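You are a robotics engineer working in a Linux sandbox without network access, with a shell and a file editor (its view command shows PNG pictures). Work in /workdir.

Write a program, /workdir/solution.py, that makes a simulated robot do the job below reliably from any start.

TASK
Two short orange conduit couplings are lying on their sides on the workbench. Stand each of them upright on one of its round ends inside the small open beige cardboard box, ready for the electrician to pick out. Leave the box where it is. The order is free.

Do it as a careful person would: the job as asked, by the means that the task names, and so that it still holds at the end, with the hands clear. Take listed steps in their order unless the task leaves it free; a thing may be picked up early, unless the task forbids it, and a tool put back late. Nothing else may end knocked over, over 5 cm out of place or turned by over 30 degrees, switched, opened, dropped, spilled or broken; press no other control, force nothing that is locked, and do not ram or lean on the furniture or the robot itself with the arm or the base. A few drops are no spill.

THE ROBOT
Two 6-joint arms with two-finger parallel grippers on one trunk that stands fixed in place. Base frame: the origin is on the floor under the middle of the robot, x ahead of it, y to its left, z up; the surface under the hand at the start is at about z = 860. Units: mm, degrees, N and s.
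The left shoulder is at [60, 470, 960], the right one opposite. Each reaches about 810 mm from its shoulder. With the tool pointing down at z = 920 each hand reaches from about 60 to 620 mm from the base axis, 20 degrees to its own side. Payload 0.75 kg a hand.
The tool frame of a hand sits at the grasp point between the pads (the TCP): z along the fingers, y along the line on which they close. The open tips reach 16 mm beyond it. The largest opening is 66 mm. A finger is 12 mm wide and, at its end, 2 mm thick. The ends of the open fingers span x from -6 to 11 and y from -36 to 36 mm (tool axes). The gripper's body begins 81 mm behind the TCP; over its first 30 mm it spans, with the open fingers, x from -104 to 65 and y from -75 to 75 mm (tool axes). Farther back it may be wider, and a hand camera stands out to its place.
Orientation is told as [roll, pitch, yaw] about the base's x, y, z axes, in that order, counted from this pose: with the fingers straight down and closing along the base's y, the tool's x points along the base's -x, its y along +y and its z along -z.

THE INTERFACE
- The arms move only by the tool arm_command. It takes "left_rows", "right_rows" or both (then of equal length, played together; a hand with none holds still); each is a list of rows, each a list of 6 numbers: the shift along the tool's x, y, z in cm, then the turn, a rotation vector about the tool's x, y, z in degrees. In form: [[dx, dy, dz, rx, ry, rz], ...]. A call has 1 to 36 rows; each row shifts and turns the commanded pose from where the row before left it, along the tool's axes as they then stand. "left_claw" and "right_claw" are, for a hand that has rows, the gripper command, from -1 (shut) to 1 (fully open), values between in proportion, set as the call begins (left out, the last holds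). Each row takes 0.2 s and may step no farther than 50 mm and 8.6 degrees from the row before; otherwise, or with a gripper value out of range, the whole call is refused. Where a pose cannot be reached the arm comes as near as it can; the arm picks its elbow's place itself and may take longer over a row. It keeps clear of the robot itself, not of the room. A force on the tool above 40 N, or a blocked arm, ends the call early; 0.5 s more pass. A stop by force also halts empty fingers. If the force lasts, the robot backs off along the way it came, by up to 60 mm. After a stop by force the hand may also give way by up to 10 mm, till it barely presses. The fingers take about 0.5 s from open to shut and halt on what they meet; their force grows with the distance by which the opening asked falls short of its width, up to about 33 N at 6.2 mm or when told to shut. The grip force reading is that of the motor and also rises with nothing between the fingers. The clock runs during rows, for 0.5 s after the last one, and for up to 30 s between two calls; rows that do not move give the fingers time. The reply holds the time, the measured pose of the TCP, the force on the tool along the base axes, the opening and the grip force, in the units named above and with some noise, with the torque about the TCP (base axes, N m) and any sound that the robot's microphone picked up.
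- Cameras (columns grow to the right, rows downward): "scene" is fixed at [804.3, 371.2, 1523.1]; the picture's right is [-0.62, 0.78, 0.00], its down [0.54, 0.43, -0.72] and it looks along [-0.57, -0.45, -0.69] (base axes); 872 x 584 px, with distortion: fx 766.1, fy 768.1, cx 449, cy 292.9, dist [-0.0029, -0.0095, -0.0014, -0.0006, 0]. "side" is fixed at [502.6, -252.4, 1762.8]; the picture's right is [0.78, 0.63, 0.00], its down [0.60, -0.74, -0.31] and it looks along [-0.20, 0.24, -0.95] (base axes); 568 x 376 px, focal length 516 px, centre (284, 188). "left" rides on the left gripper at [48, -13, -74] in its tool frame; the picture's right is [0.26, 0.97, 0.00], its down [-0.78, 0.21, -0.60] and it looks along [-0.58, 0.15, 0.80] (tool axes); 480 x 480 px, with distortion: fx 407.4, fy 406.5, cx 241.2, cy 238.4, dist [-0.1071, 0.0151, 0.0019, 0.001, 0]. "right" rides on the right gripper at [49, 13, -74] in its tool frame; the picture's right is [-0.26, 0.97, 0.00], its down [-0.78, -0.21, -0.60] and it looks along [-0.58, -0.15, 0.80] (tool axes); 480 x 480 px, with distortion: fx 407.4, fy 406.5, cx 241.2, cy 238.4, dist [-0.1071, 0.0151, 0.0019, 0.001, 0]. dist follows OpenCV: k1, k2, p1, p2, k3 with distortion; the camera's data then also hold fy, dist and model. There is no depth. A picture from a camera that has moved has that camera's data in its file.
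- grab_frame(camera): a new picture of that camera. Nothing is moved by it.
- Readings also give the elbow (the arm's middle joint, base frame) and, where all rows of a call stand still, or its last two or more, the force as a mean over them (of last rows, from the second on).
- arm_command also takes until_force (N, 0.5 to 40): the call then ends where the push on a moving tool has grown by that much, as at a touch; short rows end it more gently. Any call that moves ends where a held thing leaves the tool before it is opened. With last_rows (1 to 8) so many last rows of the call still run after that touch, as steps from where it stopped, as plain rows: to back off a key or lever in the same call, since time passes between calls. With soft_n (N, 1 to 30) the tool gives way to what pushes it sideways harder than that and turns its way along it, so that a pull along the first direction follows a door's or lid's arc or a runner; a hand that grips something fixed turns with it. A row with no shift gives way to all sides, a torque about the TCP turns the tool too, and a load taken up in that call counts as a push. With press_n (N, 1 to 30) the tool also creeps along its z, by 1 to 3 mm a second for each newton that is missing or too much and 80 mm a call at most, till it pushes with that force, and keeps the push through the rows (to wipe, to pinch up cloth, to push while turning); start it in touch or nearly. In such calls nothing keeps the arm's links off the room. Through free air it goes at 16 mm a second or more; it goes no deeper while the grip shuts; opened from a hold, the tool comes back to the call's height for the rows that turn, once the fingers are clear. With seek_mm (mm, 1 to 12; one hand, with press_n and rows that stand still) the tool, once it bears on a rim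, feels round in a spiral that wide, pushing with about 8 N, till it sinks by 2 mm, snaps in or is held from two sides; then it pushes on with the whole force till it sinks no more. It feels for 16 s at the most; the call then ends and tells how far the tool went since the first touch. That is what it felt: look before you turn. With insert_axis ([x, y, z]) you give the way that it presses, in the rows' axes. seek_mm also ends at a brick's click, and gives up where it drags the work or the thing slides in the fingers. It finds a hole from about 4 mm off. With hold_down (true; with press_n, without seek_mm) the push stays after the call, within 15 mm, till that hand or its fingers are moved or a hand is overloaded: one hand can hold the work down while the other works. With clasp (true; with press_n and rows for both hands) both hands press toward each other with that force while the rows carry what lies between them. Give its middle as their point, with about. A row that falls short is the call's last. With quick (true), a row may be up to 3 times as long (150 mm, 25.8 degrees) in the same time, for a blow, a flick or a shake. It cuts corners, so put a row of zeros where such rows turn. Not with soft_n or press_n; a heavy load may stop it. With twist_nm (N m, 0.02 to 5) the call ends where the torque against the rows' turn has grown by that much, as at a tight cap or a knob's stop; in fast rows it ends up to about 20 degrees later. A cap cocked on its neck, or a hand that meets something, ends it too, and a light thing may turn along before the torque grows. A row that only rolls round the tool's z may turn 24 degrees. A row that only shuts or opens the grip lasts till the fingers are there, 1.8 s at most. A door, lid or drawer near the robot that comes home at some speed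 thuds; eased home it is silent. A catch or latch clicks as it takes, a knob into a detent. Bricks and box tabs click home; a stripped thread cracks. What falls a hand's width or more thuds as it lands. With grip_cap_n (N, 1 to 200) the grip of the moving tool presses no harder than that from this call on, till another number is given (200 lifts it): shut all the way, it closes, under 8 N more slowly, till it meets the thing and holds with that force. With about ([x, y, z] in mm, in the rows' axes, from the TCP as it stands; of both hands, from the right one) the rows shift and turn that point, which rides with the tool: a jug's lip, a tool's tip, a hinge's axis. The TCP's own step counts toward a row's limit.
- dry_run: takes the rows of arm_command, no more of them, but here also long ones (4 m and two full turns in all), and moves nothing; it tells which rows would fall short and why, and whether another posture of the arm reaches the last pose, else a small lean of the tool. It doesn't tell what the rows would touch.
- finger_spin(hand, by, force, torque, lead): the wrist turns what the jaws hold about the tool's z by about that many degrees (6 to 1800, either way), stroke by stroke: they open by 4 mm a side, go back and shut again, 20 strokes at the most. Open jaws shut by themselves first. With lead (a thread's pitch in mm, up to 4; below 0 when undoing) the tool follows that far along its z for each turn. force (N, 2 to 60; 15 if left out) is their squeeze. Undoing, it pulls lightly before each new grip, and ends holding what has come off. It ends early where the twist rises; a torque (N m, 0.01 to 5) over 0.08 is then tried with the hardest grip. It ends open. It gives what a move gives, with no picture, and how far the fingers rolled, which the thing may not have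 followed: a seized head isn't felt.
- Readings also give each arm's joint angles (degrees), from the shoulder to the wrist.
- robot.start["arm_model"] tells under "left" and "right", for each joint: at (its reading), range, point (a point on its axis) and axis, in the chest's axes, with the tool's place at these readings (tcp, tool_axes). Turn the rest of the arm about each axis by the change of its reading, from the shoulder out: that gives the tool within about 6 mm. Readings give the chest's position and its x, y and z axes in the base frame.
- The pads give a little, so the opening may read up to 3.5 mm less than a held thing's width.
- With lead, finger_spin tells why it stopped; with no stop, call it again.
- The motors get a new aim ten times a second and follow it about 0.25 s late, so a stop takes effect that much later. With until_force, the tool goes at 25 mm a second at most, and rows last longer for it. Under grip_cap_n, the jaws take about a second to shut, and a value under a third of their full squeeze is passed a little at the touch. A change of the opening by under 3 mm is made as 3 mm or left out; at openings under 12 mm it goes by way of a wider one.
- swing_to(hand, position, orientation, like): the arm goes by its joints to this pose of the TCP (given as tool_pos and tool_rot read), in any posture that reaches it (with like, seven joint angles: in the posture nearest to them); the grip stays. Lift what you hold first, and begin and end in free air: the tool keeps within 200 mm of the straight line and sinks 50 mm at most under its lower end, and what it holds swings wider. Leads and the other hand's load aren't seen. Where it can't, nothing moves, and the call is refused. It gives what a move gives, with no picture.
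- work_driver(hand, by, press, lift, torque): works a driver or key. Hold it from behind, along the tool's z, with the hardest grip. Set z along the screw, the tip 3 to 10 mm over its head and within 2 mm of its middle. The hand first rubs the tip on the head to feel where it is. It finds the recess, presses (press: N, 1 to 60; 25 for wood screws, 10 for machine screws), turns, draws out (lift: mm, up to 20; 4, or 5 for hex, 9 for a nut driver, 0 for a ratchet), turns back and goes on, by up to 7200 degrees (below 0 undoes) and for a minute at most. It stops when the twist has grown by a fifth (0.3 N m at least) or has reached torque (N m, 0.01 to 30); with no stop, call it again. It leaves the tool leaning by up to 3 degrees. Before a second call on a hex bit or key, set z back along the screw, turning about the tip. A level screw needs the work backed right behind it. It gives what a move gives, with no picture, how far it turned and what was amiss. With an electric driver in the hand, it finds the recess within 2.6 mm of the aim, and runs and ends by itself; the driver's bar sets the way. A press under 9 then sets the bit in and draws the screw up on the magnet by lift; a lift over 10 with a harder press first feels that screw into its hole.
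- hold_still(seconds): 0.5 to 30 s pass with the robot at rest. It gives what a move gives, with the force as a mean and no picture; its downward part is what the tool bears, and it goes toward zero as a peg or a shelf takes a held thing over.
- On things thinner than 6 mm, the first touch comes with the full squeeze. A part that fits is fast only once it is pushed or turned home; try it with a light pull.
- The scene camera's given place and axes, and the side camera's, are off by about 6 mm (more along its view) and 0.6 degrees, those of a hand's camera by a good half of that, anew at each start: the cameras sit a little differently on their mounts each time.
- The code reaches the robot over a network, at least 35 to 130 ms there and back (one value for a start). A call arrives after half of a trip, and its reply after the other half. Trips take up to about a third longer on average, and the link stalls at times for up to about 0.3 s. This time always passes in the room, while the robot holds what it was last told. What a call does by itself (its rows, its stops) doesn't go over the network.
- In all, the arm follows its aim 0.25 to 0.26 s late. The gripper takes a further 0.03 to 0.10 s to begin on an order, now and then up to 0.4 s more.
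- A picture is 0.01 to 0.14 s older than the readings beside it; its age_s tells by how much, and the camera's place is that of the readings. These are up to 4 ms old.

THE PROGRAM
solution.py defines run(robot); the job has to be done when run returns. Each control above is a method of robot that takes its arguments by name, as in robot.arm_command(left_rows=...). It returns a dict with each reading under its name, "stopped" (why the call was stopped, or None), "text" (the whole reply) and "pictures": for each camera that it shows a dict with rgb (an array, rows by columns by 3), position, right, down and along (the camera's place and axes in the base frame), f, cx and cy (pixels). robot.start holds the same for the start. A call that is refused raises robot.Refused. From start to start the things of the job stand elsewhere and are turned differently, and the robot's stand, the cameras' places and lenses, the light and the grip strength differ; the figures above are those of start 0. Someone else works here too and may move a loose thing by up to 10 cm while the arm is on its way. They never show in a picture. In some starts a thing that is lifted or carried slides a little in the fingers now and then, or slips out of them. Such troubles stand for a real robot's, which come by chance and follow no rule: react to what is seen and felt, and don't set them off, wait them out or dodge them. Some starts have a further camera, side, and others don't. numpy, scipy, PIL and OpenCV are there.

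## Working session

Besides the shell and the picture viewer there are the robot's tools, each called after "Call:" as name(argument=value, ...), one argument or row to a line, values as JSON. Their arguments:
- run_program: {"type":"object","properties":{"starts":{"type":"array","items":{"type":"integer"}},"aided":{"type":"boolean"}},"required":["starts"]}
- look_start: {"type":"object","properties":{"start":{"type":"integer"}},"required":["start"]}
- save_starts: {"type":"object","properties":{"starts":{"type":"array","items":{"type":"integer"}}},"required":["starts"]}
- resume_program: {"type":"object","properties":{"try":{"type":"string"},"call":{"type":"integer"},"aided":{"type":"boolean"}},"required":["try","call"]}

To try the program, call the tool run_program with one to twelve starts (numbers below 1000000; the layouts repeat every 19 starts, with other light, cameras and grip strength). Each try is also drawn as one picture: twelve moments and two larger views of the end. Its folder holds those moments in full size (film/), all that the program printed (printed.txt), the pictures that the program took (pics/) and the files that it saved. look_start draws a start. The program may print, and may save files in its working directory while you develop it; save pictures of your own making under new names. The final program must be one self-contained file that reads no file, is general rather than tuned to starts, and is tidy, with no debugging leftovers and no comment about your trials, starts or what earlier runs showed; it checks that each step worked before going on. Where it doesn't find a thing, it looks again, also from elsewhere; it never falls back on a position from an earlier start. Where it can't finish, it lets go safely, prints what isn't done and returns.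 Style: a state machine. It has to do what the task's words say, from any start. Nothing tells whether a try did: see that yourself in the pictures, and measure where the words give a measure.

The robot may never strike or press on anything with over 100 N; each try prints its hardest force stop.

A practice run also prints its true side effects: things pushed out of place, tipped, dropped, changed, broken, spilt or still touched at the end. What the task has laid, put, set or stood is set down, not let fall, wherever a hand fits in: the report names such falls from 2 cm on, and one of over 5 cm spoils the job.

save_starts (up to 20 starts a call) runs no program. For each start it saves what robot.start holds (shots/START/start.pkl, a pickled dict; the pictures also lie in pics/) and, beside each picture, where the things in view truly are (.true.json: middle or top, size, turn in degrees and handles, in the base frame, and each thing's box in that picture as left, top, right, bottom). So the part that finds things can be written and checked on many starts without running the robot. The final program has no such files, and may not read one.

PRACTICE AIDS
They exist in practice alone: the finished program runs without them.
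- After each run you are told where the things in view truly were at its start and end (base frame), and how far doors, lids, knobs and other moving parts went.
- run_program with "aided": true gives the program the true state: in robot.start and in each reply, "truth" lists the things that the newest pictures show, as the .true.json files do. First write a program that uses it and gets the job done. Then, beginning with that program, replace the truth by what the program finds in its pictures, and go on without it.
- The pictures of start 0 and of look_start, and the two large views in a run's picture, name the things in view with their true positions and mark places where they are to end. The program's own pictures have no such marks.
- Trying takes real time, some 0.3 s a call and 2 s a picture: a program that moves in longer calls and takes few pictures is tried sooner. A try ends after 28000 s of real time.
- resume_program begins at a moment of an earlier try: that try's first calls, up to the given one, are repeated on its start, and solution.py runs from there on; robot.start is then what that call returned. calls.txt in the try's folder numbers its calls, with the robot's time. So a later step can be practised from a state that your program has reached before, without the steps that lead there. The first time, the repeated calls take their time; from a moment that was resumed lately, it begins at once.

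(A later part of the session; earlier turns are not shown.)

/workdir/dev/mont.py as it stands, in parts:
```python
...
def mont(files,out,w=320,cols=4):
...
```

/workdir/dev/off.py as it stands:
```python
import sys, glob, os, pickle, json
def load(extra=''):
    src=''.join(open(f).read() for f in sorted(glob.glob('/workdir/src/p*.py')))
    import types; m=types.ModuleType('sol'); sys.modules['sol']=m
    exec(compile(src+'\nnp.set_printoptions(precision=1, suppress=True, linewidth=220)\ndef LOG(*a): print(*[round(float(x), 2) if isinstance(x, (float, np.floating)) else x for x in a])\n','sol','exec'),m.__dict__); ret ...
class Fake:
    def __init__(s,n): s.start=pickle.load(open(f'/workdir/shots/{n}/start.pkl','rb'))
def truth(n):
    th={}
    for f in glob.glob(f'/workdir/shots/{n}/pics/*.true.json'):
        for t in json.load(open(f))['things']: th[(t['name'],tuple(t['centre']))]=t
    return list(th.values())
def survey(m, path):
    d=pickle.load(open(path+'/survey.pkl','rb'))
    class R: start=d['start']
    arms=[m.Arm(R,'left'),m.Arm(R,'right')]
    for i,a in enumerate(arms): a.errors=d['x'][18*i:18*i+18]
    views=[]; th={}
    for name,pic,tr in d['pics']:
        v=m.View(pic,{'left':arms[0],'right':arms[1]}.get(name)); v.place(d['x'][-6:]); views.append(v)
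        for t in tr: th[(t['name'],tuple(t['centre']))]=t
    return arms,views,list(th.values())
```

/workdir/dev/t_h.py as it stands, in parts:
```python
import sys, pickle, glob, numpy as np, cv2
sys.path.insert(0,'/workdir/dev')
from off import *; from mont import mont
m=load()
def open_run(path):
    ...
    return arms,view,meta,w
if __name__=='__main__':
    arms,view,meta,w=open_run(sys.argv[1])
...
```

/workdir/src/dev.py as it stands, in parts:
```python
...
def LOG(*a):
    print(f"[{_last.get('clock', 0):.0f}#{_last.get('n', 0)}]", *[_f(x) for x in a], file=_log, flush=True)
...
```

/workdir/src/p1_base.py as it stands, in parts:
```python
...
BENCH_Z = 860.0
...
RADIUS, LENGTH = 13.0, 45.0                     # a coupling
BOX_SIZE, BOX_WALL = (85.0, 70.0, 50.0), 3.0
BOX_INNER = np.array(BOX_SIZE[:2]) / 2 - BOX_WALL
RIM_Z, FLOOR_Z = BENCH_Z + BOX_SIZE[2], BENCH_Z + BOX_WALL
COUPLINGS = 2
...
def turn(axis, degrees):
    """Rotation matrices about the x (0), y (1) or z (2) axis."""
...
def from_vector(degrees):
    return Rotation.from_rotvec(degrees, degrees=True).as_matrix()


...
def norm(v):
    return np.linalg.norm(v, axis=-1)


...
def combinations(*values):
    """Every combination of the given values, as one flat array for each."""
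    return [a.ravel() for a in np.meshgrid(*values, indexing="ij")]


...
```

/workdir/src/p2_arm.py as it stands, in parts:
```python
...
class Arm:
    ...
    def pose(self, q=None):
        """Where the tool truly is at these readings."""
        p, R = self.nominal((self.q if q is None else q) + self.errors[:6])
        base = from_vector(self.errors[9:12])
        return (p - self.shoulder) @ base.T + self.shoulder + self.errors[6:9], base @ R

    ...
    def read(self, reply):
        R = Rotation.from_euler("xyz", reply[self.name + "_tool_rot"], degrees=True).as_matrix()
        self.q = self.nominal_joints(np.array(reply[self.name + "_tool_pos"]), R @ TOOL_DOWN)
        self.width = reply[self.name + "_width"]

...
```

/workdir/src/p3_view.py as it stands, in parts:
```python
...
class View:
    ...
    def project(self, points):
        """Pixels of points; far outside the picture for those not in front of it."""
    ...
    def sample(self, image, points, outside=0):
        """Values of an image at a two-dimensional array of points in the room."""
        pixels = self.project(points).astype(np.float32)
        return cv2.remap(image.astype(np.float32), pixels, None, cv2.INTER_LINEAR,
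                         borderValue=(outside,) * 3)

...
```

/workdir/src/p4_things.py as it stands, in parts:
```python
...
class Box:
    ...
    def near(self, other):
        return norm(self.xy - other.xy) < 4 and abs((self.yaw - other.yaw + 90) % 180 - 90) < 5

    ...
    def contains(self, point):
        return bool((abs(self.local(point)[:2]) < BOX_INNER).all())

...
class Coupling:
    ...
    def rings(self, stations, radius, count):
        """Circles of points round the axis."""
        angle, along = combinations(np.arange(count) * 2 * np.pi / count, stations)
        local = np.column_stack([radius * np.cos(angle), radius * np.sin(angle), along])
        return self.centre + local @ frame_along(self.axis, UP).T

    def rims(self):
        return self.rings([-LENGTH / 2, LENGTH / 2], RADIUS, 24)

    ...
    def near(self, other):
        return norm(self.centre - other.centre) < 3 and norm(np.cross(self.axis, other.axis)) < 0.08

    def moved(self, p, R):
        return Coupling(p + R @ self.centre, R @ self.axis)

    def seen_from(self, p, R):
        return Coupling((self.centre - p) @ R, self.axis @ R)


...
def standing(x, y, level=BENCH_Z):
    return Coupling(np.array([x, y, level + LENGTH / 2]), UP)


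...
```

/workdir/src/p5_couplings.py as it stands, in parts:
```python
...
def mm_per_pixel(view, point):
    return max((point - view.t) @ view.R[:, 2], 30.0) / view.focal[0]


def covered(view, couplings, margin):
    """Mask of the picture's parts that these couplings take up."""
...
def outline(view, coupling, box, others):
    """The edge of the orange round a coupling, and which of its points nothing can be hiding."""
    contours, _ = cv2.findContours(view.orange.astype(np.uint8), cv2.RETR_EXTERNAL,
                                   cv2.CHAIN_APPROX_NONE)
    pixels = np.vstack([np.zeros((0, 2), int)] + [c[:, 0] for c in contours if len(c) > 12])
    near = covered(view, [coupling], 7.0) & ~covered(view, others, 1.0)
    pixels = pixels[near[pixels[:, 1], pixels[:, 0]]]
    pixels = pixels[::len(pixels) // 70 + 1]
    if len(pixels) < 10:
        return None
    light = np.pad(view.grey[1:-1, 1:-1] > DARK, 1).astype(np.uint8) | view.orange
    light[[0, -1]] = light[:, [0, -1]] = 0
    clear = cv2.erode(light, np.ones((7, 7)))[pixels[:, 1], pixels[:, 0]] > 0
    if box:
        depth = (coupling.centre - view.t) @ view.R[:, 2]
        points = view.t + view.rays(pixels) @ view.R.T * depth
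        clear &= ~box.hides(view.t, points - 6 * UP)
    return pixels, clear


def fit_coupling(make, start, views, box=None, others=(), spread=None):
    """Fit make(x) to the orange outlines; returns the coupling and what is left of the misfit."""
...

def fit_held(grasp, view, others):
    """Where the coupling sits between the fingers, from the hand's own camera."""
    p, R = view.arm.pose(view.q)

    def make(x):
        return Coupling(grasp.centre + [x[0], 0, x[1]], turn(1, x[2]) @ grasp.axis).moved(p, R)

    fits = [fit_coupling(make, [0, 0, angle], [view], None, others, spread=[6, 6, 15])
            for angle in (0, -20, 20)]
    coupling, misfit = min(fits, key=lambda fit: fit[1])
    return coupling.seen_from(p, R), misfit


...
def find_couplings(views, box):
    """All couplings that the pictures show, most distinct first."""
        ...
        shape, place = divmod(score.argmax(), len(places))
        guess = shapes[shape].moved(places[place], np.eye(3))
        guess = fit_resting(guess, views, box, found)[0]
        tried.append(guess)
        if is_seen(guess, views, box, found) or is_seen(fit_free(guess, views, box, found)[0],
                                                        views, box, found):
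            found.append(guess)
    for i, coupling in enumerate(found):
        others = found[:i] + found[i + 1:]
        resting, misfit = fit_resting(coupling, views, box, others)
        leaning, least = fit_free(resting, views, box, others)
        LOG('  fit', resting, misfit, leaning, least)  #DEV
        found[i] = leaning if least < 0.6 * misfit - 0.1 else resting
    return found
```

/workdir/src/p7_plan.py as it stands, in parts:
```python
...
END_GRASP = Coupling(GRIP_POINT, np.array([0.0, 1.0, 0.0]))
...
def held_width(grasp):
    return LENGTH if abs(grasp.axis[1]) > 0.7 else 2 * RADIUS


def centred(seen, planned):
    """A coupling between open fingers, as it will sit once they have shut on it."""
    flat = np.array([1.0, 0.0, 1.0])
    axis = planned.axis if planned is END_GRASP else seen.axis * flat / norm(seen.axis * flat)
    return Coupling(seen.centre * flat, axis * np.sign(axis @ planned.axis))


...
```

View /workdir/pics/m.png

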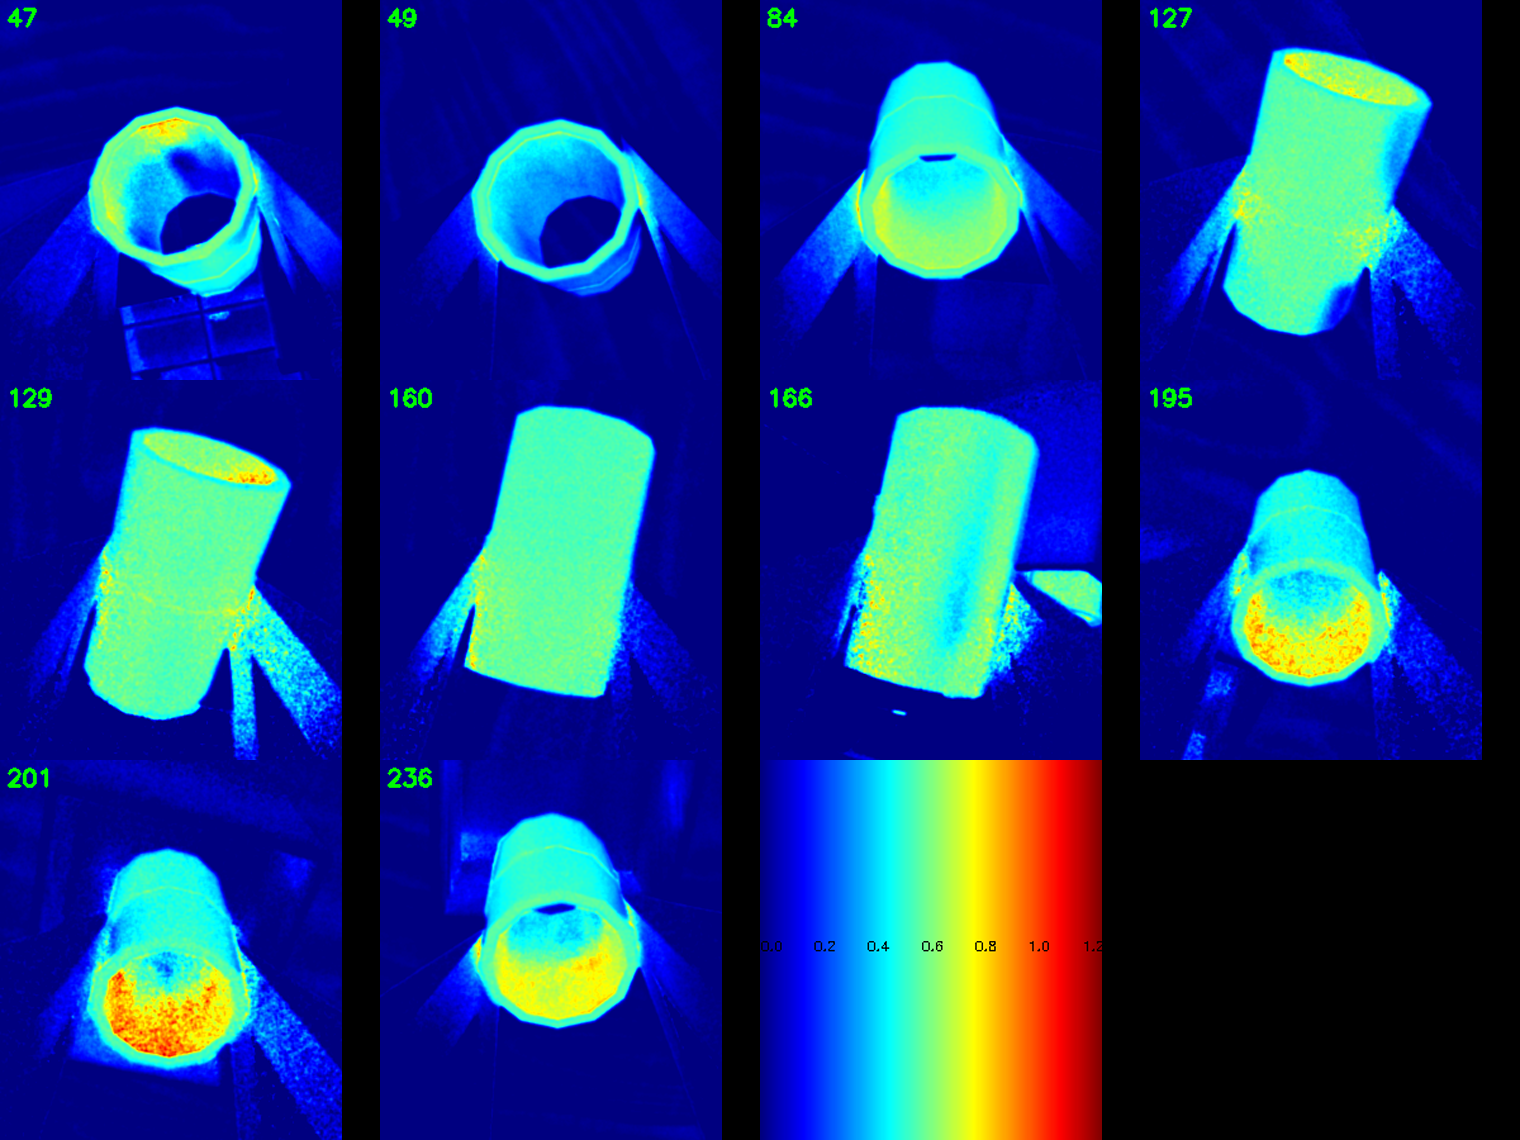

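```bash
cd /workdir && python3 - <<'E'
import re
p='src/p5_couplings.py'; s=open(p).read()
s=s.replace("""    near = covered(view, [coupling], 7.0) & ~covered(view, others, 1.0)
""","""    near = covered(view, [coupling], 7.0) & ~covered(view, others, 1.0)
    near &= ~ndimage.binary_dilation(view.fingers, iterations=2)
""")
s=s.replace("""        return Coupling(grasp.centre + [x[0], 0, x[1]], turn(1, x[2]) @ grasp.axis).moved(p, R)

    fits = [fit_coupling(make, [0, 0, angle], [view], None, others, spread=[6, 6, 15])
            for angle in (0, -20, 20)]
    coupling, misfit = min(fits, key=lambda fit: fit[1])
    return coupling.seen_from(p, R), misfit
""","""        return Coupling(grasp.centre + x[:3], from_vector(x[3:]) @ grasp.axis).moved(p, R)

    fits = [fit_coupling(make, [0, 0, 0, 0, angle, 0], [view], None, others,
                         spread=[3, 1.5, 3, 2, 6, 2]) for angle in (0, -20, 20)]
    coupling, misfit = min(fits, key=lambda fit: fit[1])
    return coupling.seen_from(p, R), misfit
""")
open(p,'w').write(s)
E
cat > dev/t_h4.py <<'E'
import sys,re; sys.path.insert(0,'/workdir/dev')
from t_h import *
def C(t):
    a=list(map(float,t.replace('|',' ').split())); return m.Coupling(np.array(a[:3]),np.array(a[3:])/np.linalg.norm(a[3:]))
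def lean(c): return np.degrees(np.arctan2(-c.axis[0],-c.axis[2]))
def cases(path):
    arms,view,meta,w=open_run(path); g=None; new=False
    for l in open(path+'/log.txt'):
        if 'gripped' in l and 'SETBACK' not in l: new=True
        if '  held' in l:
            if new: g=C(re.findall(r'C\((.*?)\)',l)[0]); new=False
            n=int(re.search(r'#(\d+)',l).group(1)); yield n,view(n),g
if __name__=='__main__':
  for R0 in (13.0,13.3,13.6):
    print('R',R0); m.RADIUS=R0
    for path in sys.argv[1:]:
        for n,v,g in cases(path):
            f,mis=m.fit_held(g,v,[])
            print(n,v.arm.name,'lean',round(lean(g)),'d',f.centre-g.centre,'dl %.1f'%((lean(f)-lean(g)+180)%360-180),'y %.1f'%np.degrees(f.axis[1]),'%.2f'%mis)
E
python3 dev/t_h4.py runs/009_start10 runs/009_start5 > /tmp/o.txt; python3 - <<'E'
b=open('/tmp/o.txt').read().split('R 13')[1:]
b=[x.split('\n')[1:] for x in b]
for r in zip(*b): print(r[0].ljust(62),'|',r[1][r[1].find('d ['):].ljust(42),'|',r[2][r[2].find('d ['):])
E
```

```text
47 right lean -46 d [-2.   0.8 -1.6] dl -1.5 y -0.9 0.49       | d [-2.7  0.7 -0.3] dl -1.5 y -1.1 0.50     | d [-3.5  0.6  1. ] dl -1.5 y -1.3 0.51
49 right lean -46 d [-2.7  0.6 -1.3] dl 4.1 y 0.1 0.52         | d [-3.5  0.5  0.1] dl 4.2 y 0.1 0.53       | d [-4.3  0.3  1.6] dl 4.2 y 0.1 0.56
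51 right lean -46 d [-2.8  0.7 -1.7] dl 3.2 y -0.2 0.47        | d [-3.7  0.5 -0.1] dl 3.2 y -0.2 0.48      | d [-4.5  0.4  1.4] dl 3.2 y -0.2 0.51
54 right lean -46 d [-3.   0.8 -2. ] dl 1.5 y -0.6 0.12        | d [-3.9  0.7 -0.4] dl 1.4 y -0.7 0.13      | d [-4.8  0.5  1.1] dl 1.3 y -0.9 0.15
84 right lean 0 d [ 0.8  0.7 -2.3] dl -1.1 y 0.5 0.09          | d [-0.1  0.5 -0.7] dl -0.7 y 0.5 0.09      | d [-0.9  0.4  0.8] dl -0.5 y 0.5 0.11
86 right lean 0 d [ 2.2  0.9 -4.1] dl -2.0 y 1.0 0.30          | d [ 1.4  0.8 -2.7] dl -1.9 y 1.0 0.27      | d [ 0.8  0.7 -1.5] dl -2.0 y 1.1 0.25
127 left lean 90 d [-0.8  0.3 -1.6] dl 0.0 y 0.0 0.70          | d [-0.9  0.4 -0.8] dl -1.5 y -0.3 0.72     | d [-1.1  0.5 -0.1] dl -2.7 y -0.4 0.81
129 left lean 90 d [-0.6  0.3 -2.6] dl -1.0 y -0.3 0.05        | d [-0.7  0.5 -1.8] dl -2.5 y -0.4 0.06     | d [-0.8  0.7 -1.1] dl -3.8 y -0.5 0.15
160 left lean 56 d [ 0.8  0.3 -3.1] dl 0.9 y -0.1 0.05         | d [ 0.6  0.3 -2.8] dl -0.1 y -0.3 0.12     | d [ 0.8  0.4 -3.5] dl -11.9 y -1.4 0.28
162 left lean 56 d [ 1.5  0.4 -4.8] dl 1.1 y -0.3 0.21         | d [ 1.1  0.7 -3.6] dl -0.2 y -0.3 0.16     | d [ 0.8  0.7 -3. ] dl -0.2 y -1.0 0.15
164 left lean 56 d [ 1.3  0.6 -3.5] dl 1.9 y -0.3 0.26         | d [ 1.1  0.8 -3.6] dl -0.8 y -0.0 0.16     | d [ 0.8  0.8 -3. ] dl -0.8 y -0.6 0.15
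166 left lean 56 d [ 1.3  0.8 -3.7] dl 2.4 y 0.3 0.22          | d [ 1.   0.8 -3.5] dl 0.0 y 0.1 0.14       | d [ 0.8  1.1 -3. ] dl -0.1 y 0.4 0.14
195 left lean -1 d [-1.4  0.5 -1.6] dl 1.1 y 0.3 0.27          | d [-1.7  0.5 -1. ] dl 0.5 y 0.4 0.28       | d [-2.   0.6 -0.5] dl -0.2 y 0.4 0.29
197 left lean -1 d [-1.6 -0.3 -4.1] dl 5.1 y -0.6 0.28         | d [-2.  -0.3 -3.4] dl 4.7 y -0.8 0.26      | d [-2.2 -0.2 -3. ] dl 3.9 y -0.6 0.25
199 left lean -1 d [-1.7 -0.3 -3.6] dl 5.0 y -0.6 0.28         | d [-1.9 -0.2 -3.2] dl 4.2 y -0.5 0.27      | d [-2.1 -0.2 -2.7] dl 3.5 y -0.4 0.26
201 left lean -1 d [-1.2 -0.2 -3. ] dl 3.1 y -0.3 0.29         | d [-1.5 -0.2 -2.5] dl 2.4 y -0.4 0.28      | d [-1.6 -0.2 -2.3] dl 1.5 y -0.4 0.27
236 right lean 0 d [ 3.5  0.7 -1.5] dl -1.4 y 2.4 0.33         | d [ 2.9  0.6 -0.4] dl -1.5 y 2.5 0.31      | d [2.1 0.4 1.1] dl -1.3 y 2.6 0.31
238 right lean 0 d [ 3.5  0.7 -1.6] dl -1.3 y 1.8 0.28         | d [ 2.8  0.5 -0.3] dl -1.3 y 1.7 0.26      | d [2.1 0.4 1.1] dl -1.2 y 1.8 0.25
47 right lean 90 d [-0.5  0.3 -2. ] dl 0.3 y 0.4 0.07          | d [-0.6  0.2 -1.2] dl -1.0 y 0.6 0.04      | d [-0.6  0.  -0.4] dl -2.6 y 0.9 0.11
49 right lean 90 d [-0.2  0.4 -2.2] dl -0.7 y 0.7 0.04         | d [-0.4  0.2 -1.4] dl -1.9 y 1.0 0.05      | d [-0.5  0.1 -0.6] dl -2.7 y 1.1 0.17
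84 left lean -36 d [-2.1 -0.  -3. ] dl 0.2 y 0.1 1.11          | d [-2.9  0.2 -1.5] dl 0.4 y 0.2 1.12       | d [-3.5  0.4 -0.4] dl 0.8 y 0.5 1.14
86 left lean -36 d [ 1.3  0.2 -3.8] dl 11.2 y -0.7 0.19        | d [ 0.2  0.4 -2.1] dl 11.0 y -0.4 0.17     | d [-0.8  0.6 -0.4] dl 10.8 y -0.2 0.16
97 left lean -36 d [-0.8 -0.6 -6.1] dl 2.0 y 0.2 0.12          | d [-1.6 -0.4 -4.6] dl 2.1 y 0.4 0.08       | d [-2.5 -0.1 -3. ] dl 2.1 y 0.5 0.06
99 left lean -36 d [-0.3  0.1 -4. ] dl 7.0 y -1.3 0.13         | d [-1.6 -0.1 -2.5] dl 6.1 y 0.0 0.10       | d [-2.8  0.2 -1.1] dl 5.2 y -0.0 0.10
129 left lean 51 d [ 1.5  0.2 -0.3] dl 2.0 y 0.4 0.06          | d [1.2 0.3 1. ] dl -0.3 y 0.1 0.06         | d [0.9 0.5 2.3] dl -2.6 y -0.3 0.09
131 left lean 51 d [ 2.8  0.1 -0.8] dl -0.7 y 0.2 0.12         | d [2.6 0.4 0.5] dl -3.6 y 0.1 0.11         | d [2.3 0.5 1.2] dl -3.5 y 0.3 0.17
158 left lean 0 d [-1.7  0.2 -6.5] dl 9.1 y 1.4 0.64           | d [-1.7  0.1 -7.1] dl 8.2 y 1.3 0.68       | d [-1.6  0.3 -6.8] dl 6.9 y 2.1 0.69
160 left lean 0 d [ 1.4 -0.2 -3.3] dl -2.1 y -0.2 0.25         | d [ 0.9 -0.1 -2.4] dl -2.6 y -0.2 0.22     | d [ 0.4  0.  -1.4] dl -2.8 y -0.2 0.21
                                                               |                                            | 
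```

```bash
cd /workdir && cat > dev/t_h5.py <<'E'
import sys; sys.path.insert(0,'/workdir/dev')
from t_h4 import *
ims=[]
for spec in sys.argv[1:]:
  path,ns=spec.split(':'); ns=list(map(int,ns.split(',')))
  for n,v,g in cases(path):
    if n not in ns: continue
    f,mis=m.fit_held(g,v,[]); p,R=v.arm.pose(v.q)
    im=cv2.resize((255*(v.rgb[...,::-1]/255.)**0.7).astype(np.uint8),None,fx=2,fy=2,interpolation=cv2.INTER_CUBIC)
    for c,col in ((g,(255,255,0)),(f,(0,255,0))):
        r=v.project(c.moved(p,R).rims())*2+.5
        for k in (0,1): cv2.polylines(im,[r.reshape(24,2,2)[:,k].round().astype(np.int32)],True,col,1,cv2.LINE_AA)
    c,_=cv2.findContours(v.fingers.astype(np.uint8),cv2.RETR_LIST,cv2.CHAIN_APPROX_NONE)
    cv2.drawContours(im,[x*2 for x in c],-1,(255,0,255),1)
    o=m.outline(v,f.moved(p,R),None,[])
    if o:
        for px,cl in zip(*o): cv2.circle(im,tuple((px*2).tolist()),2,(255,255,255) if cl else (255,0,0),-1)
    im=im[60:660,220:760].copy(); cv2.putText(im,str(n),(5,20),0,.6,(0,255,0),2); ims.append(im)
mont(ims,'/workdir/pics/m.png',500,3)
E
python3 dev/t_h5.py runs/009_start5:84,86,158 runs/009_start10:127,162,197
```

```text
(no output)
```

View /workdir/pics/m.png

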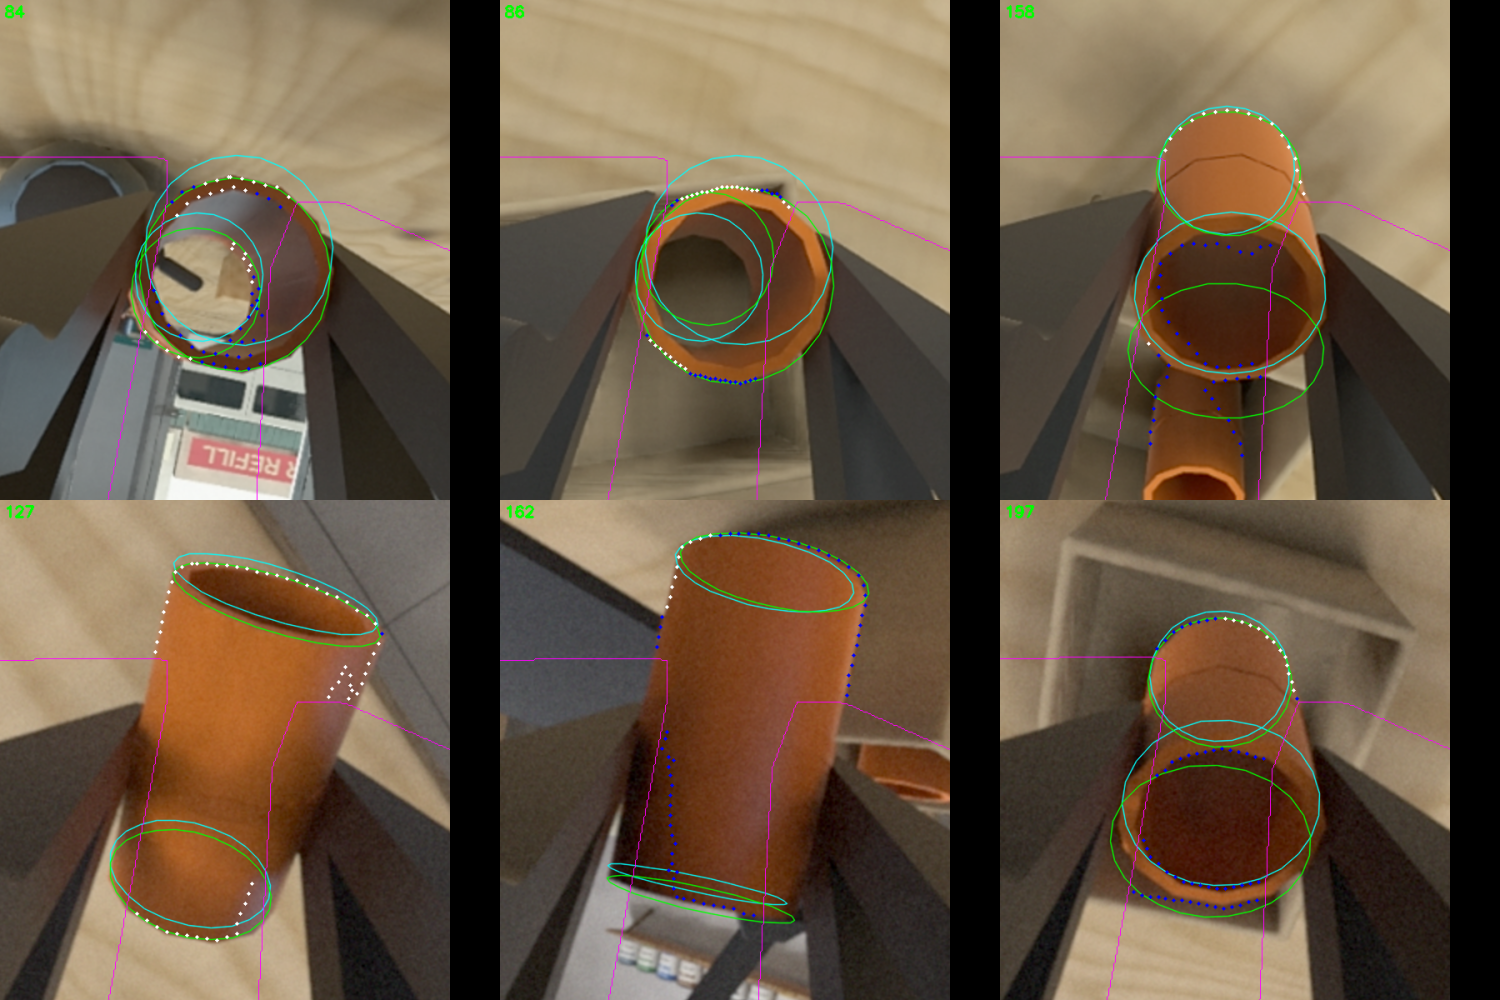

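```bash
cd /workdir && python3 - <<'E'
p='src/p5_couplings.py'; s=open(p).read()
s=s.replace("""    fits = [fit_coupling(make, [0, 0, 0, 0, angle, 0], [view], None, others,
                         spread=[3, 1.5, 3, 2, 6, 2]) for angle in (0, -20, 20)]
    coupling, misfit = min(fits, key=lambda fit: fit[1])
    return coupling.seen_from(p, R), misfit
""","""    coupling, misfit = fit_coupling(make, np.zeros(6), [view], None, others,
                                    spread=[2.5, 1.5, 2.5, 2, 4, 2])
    return centred(coupling.seen_from(p, R), grasp), misfit
""")
open(p,'w').write(s)
p='src/p7_plan.py'; s=open(p).read()
s=s.replace("""    flat = np.array([1.0, 0.0, 1.0])
    axis = planned.axis if planned is END_GRASP else""","""    flat = np.array([1.0, 0.0, 1.0])
    axis = planned.axis if held_width(planned) == LENGTH else""")
open(p,'w').write(s)
p='src/p1_base.py'; s=open(p).read()
s=s.replace("RIM_Z, FLOOR_Z = BENCH_Z + BOX_SIZE[2], BENCH_Z + BOX_WALL","RIM_Z, FLOOR_Z = BENCH_Z + BOX_SIZE[2], BENCH_Z + 4.0")
open(p,'w').write(s)
E
python3 dev/t_h4.py runs/009_start10 runs/009_start5 > /tmp/o.txt; python3 - <<'E'
b=open('/tmp/o.txt').read().split('R 13')[1:]
b=[x.split('\n')[1:] for x in b]
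for r in zip(*b): print(r[0].ljust(62),'|',r[1][r[1].find('d ['):].ljust(42),'|',r[2][r[2].find('d ['):])
E
grep "  fit\|seen" runs/009_start10/log.txt | tail -12 | cut -c1-200; nproc
```

```text
47 right lean -46 d [-2.   0.  -1.6] dl -1.4 y -0.0 0.49       | d [-2.7  0.  -0.4] dl -1.4 y -0.0 0.50     | d [-3.4  0.   0.8] dl -1.3 y -0.0 0.52
49 right lean -46 d [-2.7  0.  -1.3] dl 4.1 y -0.0 0.53        | d [-3.5  0.   0. ] dl 4.1 y 0.0 0.55       | d [-4.3  0.   1.5] dl 4.1 y 0.0 0.58
51 right lean -46 d [-2.8  0.  -1.7] dl 3.2 y -0.0 0.48        | d [-3.7  0.  -0.2] dl 3.2 y -0.0 0.50      | d [-4.5  0.   1.3] dl 3.2 y -0.0 0.53
54 right lean -46 d [-3.   0.  -1.9] dl 1.5 y -0.0 0.14        | d [-3.9  0.  -0.5] dl 1.4 y -0.0 0.15      | d [-4.7  0.   1. ] dl 1.4 y -0.0 0.17
84 right lean 0 d [ 0.7  0.  -2.1] dl -1.0 y 0.0 0.10          | d [-0.1  0.  -0.6] dl -0.7 y 0.0 0.09      | d [-0.8  0.   0.8] dl -0.5 y 0.0 0.11
86 right lean 0 d [ 2.   0.  -3.6] dl -1.4 y 0.0 0.31          | d [ 1.3  0.  -2.4] dl -1.6 y 0.0 0.27      | d [ 0.6  0.  -1.2] dl -1.6 y 0.0 0.25
127 left lean 90 d [-0.8  0.  -1.5] dl -0.0 y 0.0 0.70         | d [-0.9  0.  -0.8] dl -1.4 y -0.0 0.73     | d [-1.1  0.  -0. ] dl -2.5 y -0.0 0.81
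129 left lean 90 d [-0.6  0.  -2.6] dl -0.9 y -0.0 0.05        | d [-0.8  0.  -1.7] dl -2.0 y -0.0 0.07     | d [-0.8  0.  -1.1] dl -3.5 y -0.0 0.16
160 left lean 56 d [ 0.8  0.  -3. ] dl 1.0 y -0.0 0.06         | d [ 0.6  0.  -2.8] dl 0.1 y -0.0 0.13      | d [ 0.3  0.  -2.5] dl -0.5 y -0.0 0.30
162 left lean 56 d [ 1.4  0.  -4.3] dl 1.7 y -0.0 0.23         | d [ 1.1  0.  -3.5] dl 0.3 y -0.0 0.17      | d [ 0.8  0.  -2.8] dl 0.1 y -0.0 0.15
164 left lean 56 d [ 1.3  0.  -3.6] dl 1.0 y -0.0 0.28         | d [ 1.1  0.  -3.4] dl -0.1 y 0.0 0.17      | d [ 0.8  0.  -2.8] dl -0.4 y -0.0 0.16
166 left lean 56 d [ 1.3  0.  -3.8] dl 1.5 y 0.0 0.23          | d [ 1.   0.  -3.4] dl 0.4 y 0.0 0.15       | d [ 0.8  0.  -3. ] dl 0.1 y 0.0 0.15
195 left lean -1 d [-1.4  0.  -1.6] dl 1.1 y 0.0 0.28          | d [-1.7  0.  -1.1] dl 0.4 y 0.0 0.28       | d [-1.9  0.  -0.6] dl -0.3 y 0.0 0.29
197 left lean -1 d [-1.4 -0.  -4. ] dl 4.5 y -0.0 0.30         | d [-1.8 -0.  -3.3] dl 4.0 y -0.0 0.28      | d [-2.  -0.  -2.9] dl 3.2 y -0.0 0.27
199 left lean -1 d [-1.5 -0.  -3.7] dl 4.5 y -0.0 0.30         | d [-1.9 -0.  -3.1] dl 4.0 y -0.0 0.28      | d [-1.9 -0.  -3. ] dl 3.1 y -0.0 0.27
201 left lean -1 d [-1.2 -0.  -3. ] dl 2.9 y -0.0 0.30         | d [-1.4 -0.  -2.6] dl 2.2 y -0.0 0.29      | d [-1.6 -0.  -2.2] dl 1.5 y -0.0 0.28
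236 right lean 0 d [ 3.3  0.  -1.1] dl -1.0 y 0.0 0.35         | d [ 2.8  0.  -0.2] dl -1.4 y 0.0 0.32      | d [2.1 0.  1.1] dl -1.3 y 0.0 0.31
238 right lean 0 d [ 3.5  0.  -1.5] dl -1.2 y 0.0 0.29         | d [ 2.8  0.  -0.2] dl -1.2 y 0.0 0.26      | d [2.  0.  1.1] dl -1.2 y 0.0 0.25
47 right lean 90 d [-0.5  0.  -2. ] dl 0.3 y 0.0 0.07          | d [-0.6  0.  -1.2] dl -1.0 y 0.0 0.04      | d [-0.7  0.  -0.4] dl -2.3 y 0.0 0.11
49 right lean 90 d [-0.2  0.  -2.2] dl -0.7 y 0.0 0.04         | d [-0.4  0.  -1.4] dl -1.8 y 0.0 0.06      | d [-0.5  0.  -0.6] dl -2.6 y 0.0 0.17
84 left lean -36 d [-2.2 -0.  -2.9] dl 0.2 y 0.0 1.12          | d [-2.9  0.  -1.5] dl 0.4 y 0.0 1.12       | d [-3.4  0.  -0.6] dl 1.0 y 0.0 1.15
86 left lean -36 d [-1.1 -0.  -4.5] dl 4.6 y -0.0 0.23         | d [-2.2  0.  -3. ] dl 4.0 y -0.0 0.20      | d [-3.5  0.  -1.8] dl 2.5 y 0.0 0.18
97 left lean -36 d [-0.9 -0.  -6. ] dl 2.0 y 0.0 0.15          | d [-1.7 -0.  -4.4] dl 2.1 y 0.0 0.10       | d [-2.5 -0.  -3. ] dl 2.1 y 0.0 0.08
99 left lean -36 d [-1.1 -0.  -4.4] dl 4.7 y -0.0 0.15         | d [-2.4 -0.  -3.1] dl 3.2 y 0.0 0.13       | d [-3.3  0.  -1.6] dl 3.3 y 0.0 0.13
129 left lean 51 d [ 1.5  0.  -0.3] dl 1.9 y 0.0 0.07          | d [1.2 0.  1. ] dl -0.2 y 0.0 0.06         | d [0.9 0.  2.2] dl -2.3 y -0.0 0.10
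131 left lean 51 d [ 2.8  0.  -0.8] dl -0.6 y 0.0 0.12         | d [2.6 0.  0.3] dl -2.8 y 0.0 0.12         | d [2.4 0.  1.4] dl -5.0 y 0.0 0.17
158 left lean 0 d [-1.2  0.  -5. ] dl 6.0 y 0.0 0.67           | d [-1.5  0.  -4.9] dl 5.8 y 0.0 0.70       | d [-1.6  0.  -4.7] dl 4.9 y 0.0 0.72
160 left lean 0 d [ 0.9 -0.  -2.5] dl -1.4 y -0.0 0.25         | d [ 0.6 -0.  -1.8] dl -2.0 y -0.0 0.23     | d [ 0.1  0.  -1. ] dl -2.4 y -0.0 0.21
                                                               |                                            | 
[312#184]     seen [75 89 80 79] [0 0 0 0]
[312#184]     seen [ 2  0 92 96] [0 0 0 0]
[312#184]   fit C(352.4 -27.7 885.5|0.00 0.00 1.00) 1.36 C(351.9 -28.1 895.0|-0.04 -0.10 0.99) 1.04
[312#184]   fit C(369.0 74.0 882.5|0.00 0.00 1.00) 0.37 C(369.0 74.0 882.6|0.00 -0.01 1.00) 0.36
[365#223]     seen [46 73 86 90 90 90] [0 0 0 0 0 0]
[365#223]     seen [64 80 84 79 81 83] [0 0 0 0 0 0]
[365#223]   fit C(349.2 11.4 885.5|0.00 0.00 1.00) 1.13 C(349.0 10.0 889.9|-0.02 0.02 1.00) 0.5
[365#223]   fit C(353.6 -26.1 885.5|0.00 0.00 1.00) 1.42 C(352.5 -27.1 893.1|-0.05 -0.02 1.00) 0.64
[420#259]     seen [99 91 85 75 76] [0 0 0 0 1]
[420#259]     seen [25 88 92 84 81] [0 0 0 0 0]
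[420#259]   fit C(352.3 -28.5 885.5|0.00 0.00 1.00) 1.61 C(351.7 -29.4 903.5|-0.07 -0.17 0.98) 1.21
[420#259]   fit C(348.6 11.8 885.5|0.00 0.00 1.00) 1.11 C(349.4 10.9 890.4|-0.04 0.01 1.00) 0.82
2
```

```bash
cd /workdir && python3 - <<'E'
import sys; sys.path.insert(0,'/workdir/dev')
from t_h import *
arms,view,meta,w=open_run('runs/009_start10')
ims=[]
for x in meta:
    if 211<x['n']<=223:
        v=view(x['n']); c=v.project(np.array([351,-10,895.])).astype(int); r=int(75/m.mm_per_pixel(v,np.array([351,-10,895.])))
        M=np.array([[1,0,r-c[0]],[0,1,r-c[1]]],float)*(200/r)
        im=cv2.warpAffine(v.rgb[...,::-1].copy(),M,(400,400),flags=cv2.INTER_CUBIC)
        red=v.log[...,0]-v.log[...,1]; red=red-np.median(red[v.wood])
        j=cv2.warpAffine(cv2.applyColorMap(np.clip(red*200,0,255).astype(np.uint8),cv2.COLORMAP_JET),M,(400,400))
        o=cv2.warpAffine(v.orange.astype(np.uint8)*255,M,(400,400))>127
        cs,_=cv2.findContours(o.astype(np.uint8),cv2.RETR_LIST,cv2.CHAIN_APPROX_NONE); cv2.drawContours(im,cs,-1,(255,255,0),1)
        ims+=[im,j]
mont(ims,'/workdir/pics/m.png',380,4)
E
```

```text
(no output)
```

View /workdir/pics/m.png

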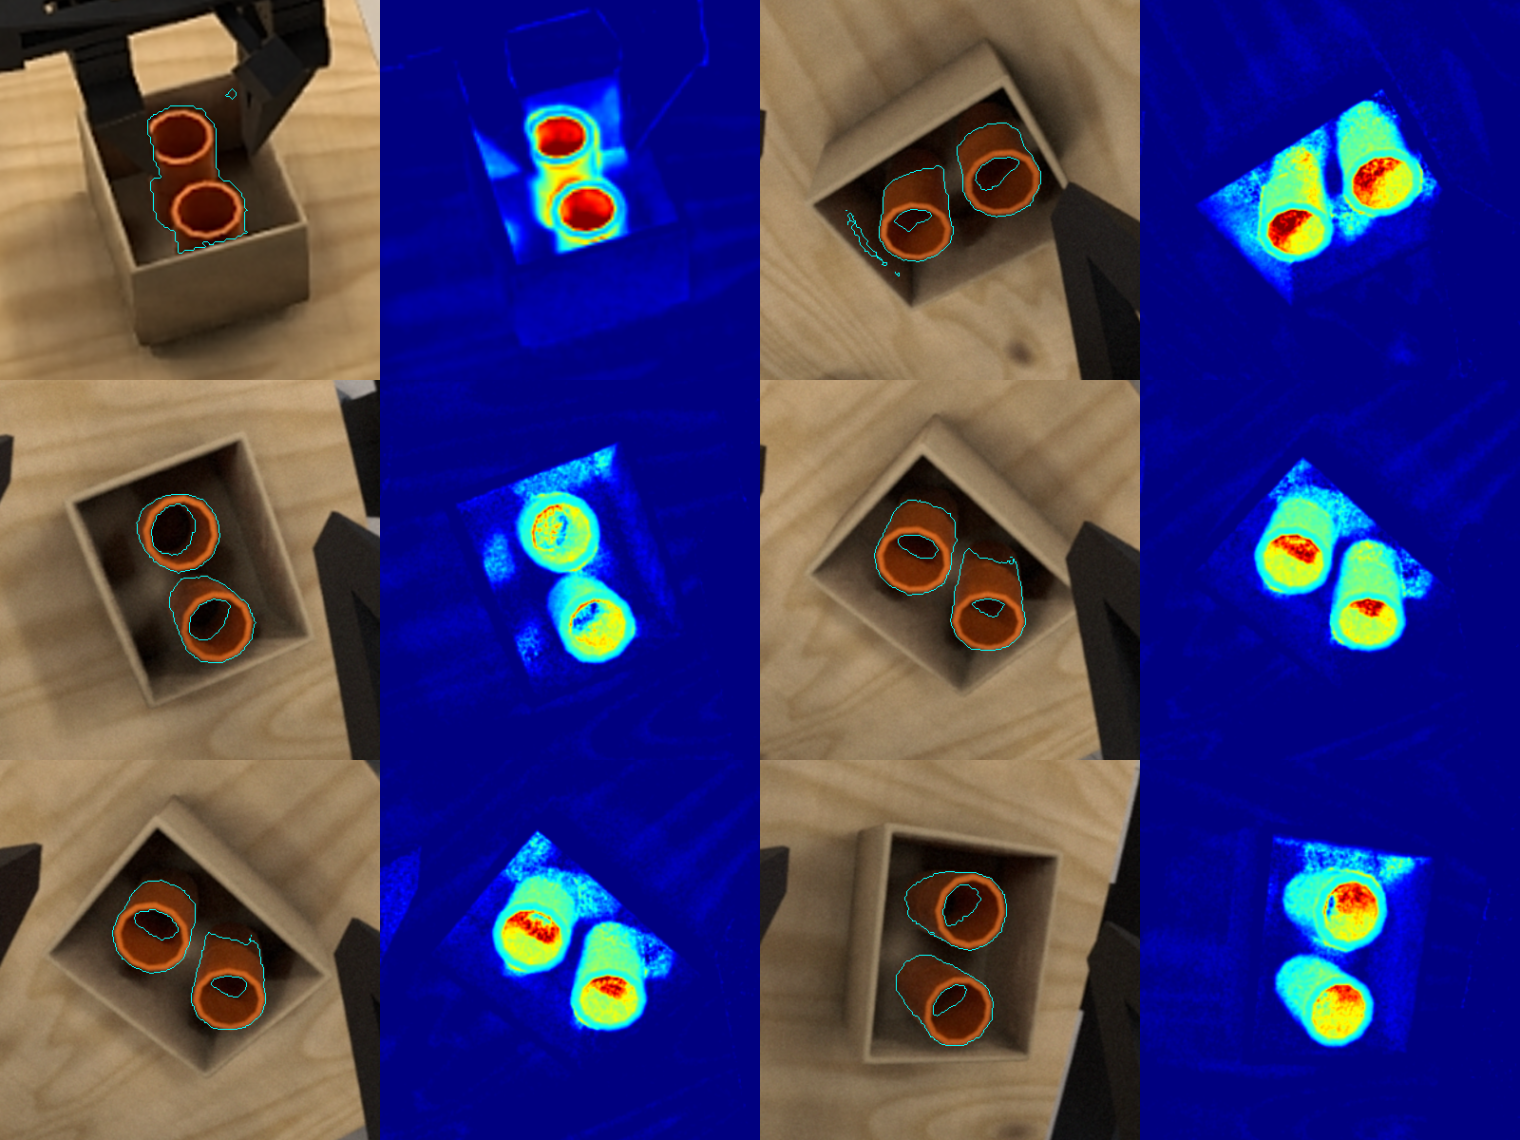

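```bash
cd /workdir && python3 - <<'E'
p='src/p5_couplings.py'; s=open(p).read()
s=s.replace('''def fit_held(''','''def fit_mouth(near, views, box):
    """The standing coupling whose light rim round its dark bore shows near a place, if any."""
    level = FLOOR_Z if box and box.contains(near) else BENCH_Z
    best = standing(*near[:2], level)
    for reach, step in ((12, 1.0), (1, 0.25)):
        across = np.arange(-reach, reach + step, step)
        shifts = np.column_stack(combinations(across, across, [-2, 0, 2]))[:, None]
        rim, bore = (best.rings([LENGTH / 2], RADIUS - inset, 24) + shifts for inset in (0.9, 3.1))
        contrasts = []
        for view in views:
            rise = view.sample(view.log[..., 0], rim) - view.sample(view.log[..., 0], bore)
            contrasts.append((view.sample(view.orange, rim) * rise / np.hypot(rise, 0.2)).mean(1))
        k = np.maximum(contrasts, 0).sum(0).argmax()
        best = standing(*(best.centre + shifts[k, 0])[:2], level)
    contrasts = np.array(contrasts)[:, k]
    LOG('    mouth', best, shifts[k, 0, 2], np.round(100 * contrasts).astype(int))  #DEV
    return best if (contrasts > 0.45).sum() >= 2 else None


def fit_held(''')
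s=s.replace('''        others = found[:i] + found[i + 1:]
        resting, misfit''','''        others = found[:i] + found[i + 1:]
        stands = fit_mouth(coupling.centre, views, box)
        resting, misfit''')
s=s.replace("found[i] = leaning if least < 0.6 * misfit - 0.1 else resting","found[i] = stands or (leaning if least < 0.6 * misfit - 0.1 else resting)")
open(p,'w').write(s)
E
cat > dev/t_o.py <<'E'
# replay the observe steps of a run
import sys,re,time; sys.path.insert(0,'/workdir/dev')
from t_h import *
def f(c): return 'C(%.1f %.1f %.1f|%.2f %.2f %.2f)' % (*c.centre, *c.axis)
m.Coupling.__repr__=f
def observes(path):
    arms,view,meta,w=open_run(path)
    for l in open(path+'/log.txt'):
        if '  observe' in l:
            n=int(re.search(r'#(\d+)',l).group(1)); k=int(l.split()[2])
            b=re.search(r'B\((.*?)\)',l); b=b and list(map(float,b.group(1).split()))
            yield n,[view(x['n']) for x in meta if x['n']<=n][-k:], b and m.Box(np.array(b[:2]),b[2])
if __name__=='__main__':
  for path in sys.argv[1:]:
    path,_,ns=path.partition(':')
    for n,views,box in observes(path):
        if ns and str(n) not in ns.split(','): continue
        print('==',n,[(t['centre'],t.get('tilt')) for t in views[0].truth if 'coupl' in t['name']])
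        t=time.time(); print(m.find_couplings(views,box), round(time.time()-t,1))
E
python3 dev/t_o.py runs/009_start10 runs/009_start5 | grep -v "seen\|  fit"
```

```text
== 37 [([284.0, -138.0, 873.0], 0), ([462.0, 133.0, 873.0], 0)]
    mouth C(299.8 -126.9 882.5|0.00 0.00 1.00) -2.0 [-7  0 -2 19]
    mouth C(457.4 121.8 882.5|0.00 0.00 1.00) -2.0 [12 -8  0  8]
[C(288.8 -138.9 873.0|0.00 1.00 0.00), C(467.7 131.6 873.0|-0.61 0.79 0.00)] 0.5
== 70 [([368.0, -90.0, 883.0], 90), ([462.0, 133.0, 873.0], 0)]
    mouth C(472.5 136.5 882.5|0.00 0.00 1.00) -2.0 [-18  19   0]
    mouth C(372.7 -91.2 882.5|0.00 0.00 1.00) 0.0 [85  0 96]
[C(467.5 131.5 873.0|-0.62 0.79 0.00), C(372.7 -91.2 882.5|0.00 0.00 1.00)] 0.4
== 111 [([347.0, -26.0, 887.0], 90), ([462.0, 133.0, 873.0], 0)]
    mouth C(352.0 -26.5 886.5|0.00 0.00 1.00) 0.0 [93  0 98 97 95]
    mouth C(458.7 120.9 882.5|0.00 0.00 1.00) 0.0 [11 -5  0  0 17]
[C(352.0 -26.5 886.5|0.00 0.00 1.00), C(467.7 131.7 873.0|-0.61 0.79 0.00)] 0.6
== 148 [([347.0, -26.0, 887.0], 90), ([331.0, 100.0, 873.0], 0)]
    mouth C(351.8 -27.0 886.5|0.00 0.00 1.00) 0.0 [54 98 95 94  0]
    mouth C(338.3 111.5 882.5|0.00 0.00 1.00) 2.0 [30  0  0  0  6]
[C(351.8 -27.0 886.5|0.00 0.00 1.00), C(336.1 98.8 873.0|1.00 0.01 0.00)] 0.8
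== 184 [([347.0, -26.0, 887.0], 90), ([364.0, 75.0, 883.0], 90)]
    mouth C(351.9 -26.8 886.5|0.00 0.00 1.00) 0.0 [52 98 96 95]
    mouth C(369.2 74.0 882.5|0.00 0.00 1.00) 0.0 [18  0 94 94]
[C(351.9 -26.8 886.5|0.00 0.00 1.00), C(369.2 74.0 882.5|0.00 0.00 1.00)] 0.6
== 223 [([347.0, -26.0, 886.0], 90), ([344.0, 12.0, 886.0], 90)]
    mouth C(349.2 10.6 886.5|0.00 0.00 1.00) 0.0 [94 97 97 96 96 97]
    mouth C(352.1 -27.1 886.5|0.00 0.00 1.00) 0.0 [75 96 98 95 96 98]
[C(349.2 10.6 886.5|0.00 0.00 1.00), C(352.1 -27.1 886.5|0.00 0.00 1.00)] 0.9
== 259 [([347.0, -27.0, 886.0], 90), ([344.0, 12.0, 886.0], 90)]
    mouth C(352.2 -27.7 886.5|0.00 0.00 1.00) 0.0 [93 98 98 98 95]
    mouth C(349.2 11.2 886.5|0.00 0.00 1.00) 0.0 [94 98 97 97 94]
[C(352.2 -27.7 886.5|0.00 0.00 1.00), C(349.2 11.2 886.5|0.00 0.00 1.00)] 0.8
== 35 [([377.0, -86.0, 873.0], 0), ([500.0, 153.0, 873.0], 0)]
    mouth C(384.2 -71.6 882.5|0.00 0.00 1.00) 0.0 [-5 16  0]
    mouth C(494.8 143.2 882.5|0.00 0.00 1.00) 2.0 [ 0  0 17]
[C(371.7 -84.6 873.0|-0.02 1.00 0.00), C(493.1 155.0 873.0|0.25 0.97 0.00)] 0.3
== 70 [([341.0, -81.0, 873.0], 0), ([500.0, 153.0, 873.0], 0)]
    mouth C(324.4 -80.1 882.5|0.00 0.00 1.00) 2.0 [20  0 -5 14]
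    mouth C(501.0 149.8 882.5|0.00 0.00 1.00) 2.0 [-16  18   0   0]
[C(335.7 -80.1 873.0|1.00 0.00 0.00), C(493.3 154.8 873.0|0.25 0.97 0.00)] 0.4
== 118 [([380.0, 17.0, 887.0], 90), ([500.0, 153.0, 873.0], 0)]
    mouth C(489.0 154.2 882.5|0.00 0.00 1.00) 2.0 [ 7 -8 20  0  6]
    mouth C(374.1 18.3 886.5|0.00 0.00 1.00) 0.0 [86  0 97 97 96]
[C(493.0 155.2 873.0|0.25 0.97 0.00), C(374.1 18.3 886.5|0.00 0.00 1.00)] 0.6
== 147 [([380.0, 17.0, 887.0], 90), ([450.0, 73.0, 883.0], 90)]
    mouth C(374.4 18.3 886.5|0.00 0.00 1.00) 0.0 [90 97 95]
    mouth C(443.0 74.2 882.5|0.00 0.00 1.00) -2.0 [63 82 97]
[C(374.4 18.3 886.5|0.00 0.00 1.00), C(443.0 74.2 882.5|0.00 0.00 1.00)] 0.4
== 181 [([380.0, 17.0, 886.0], 90), ([384.0, 51.0, 886.0], 90)]
    mouth C(374.0 17.9 886.5|0.00 0.00 1.00) 0.0 [61 97 97 97 97]
    mouth C(377.9 52.3 886.5|0.00 0.00 1.00) 0.0 [88 97 97 98 97]
[C(374.0 17.9 886.5|0.00 0.00 1.00), C(377.9 52.3 886.5|0.00 0.00 1.00)] 0.7
```

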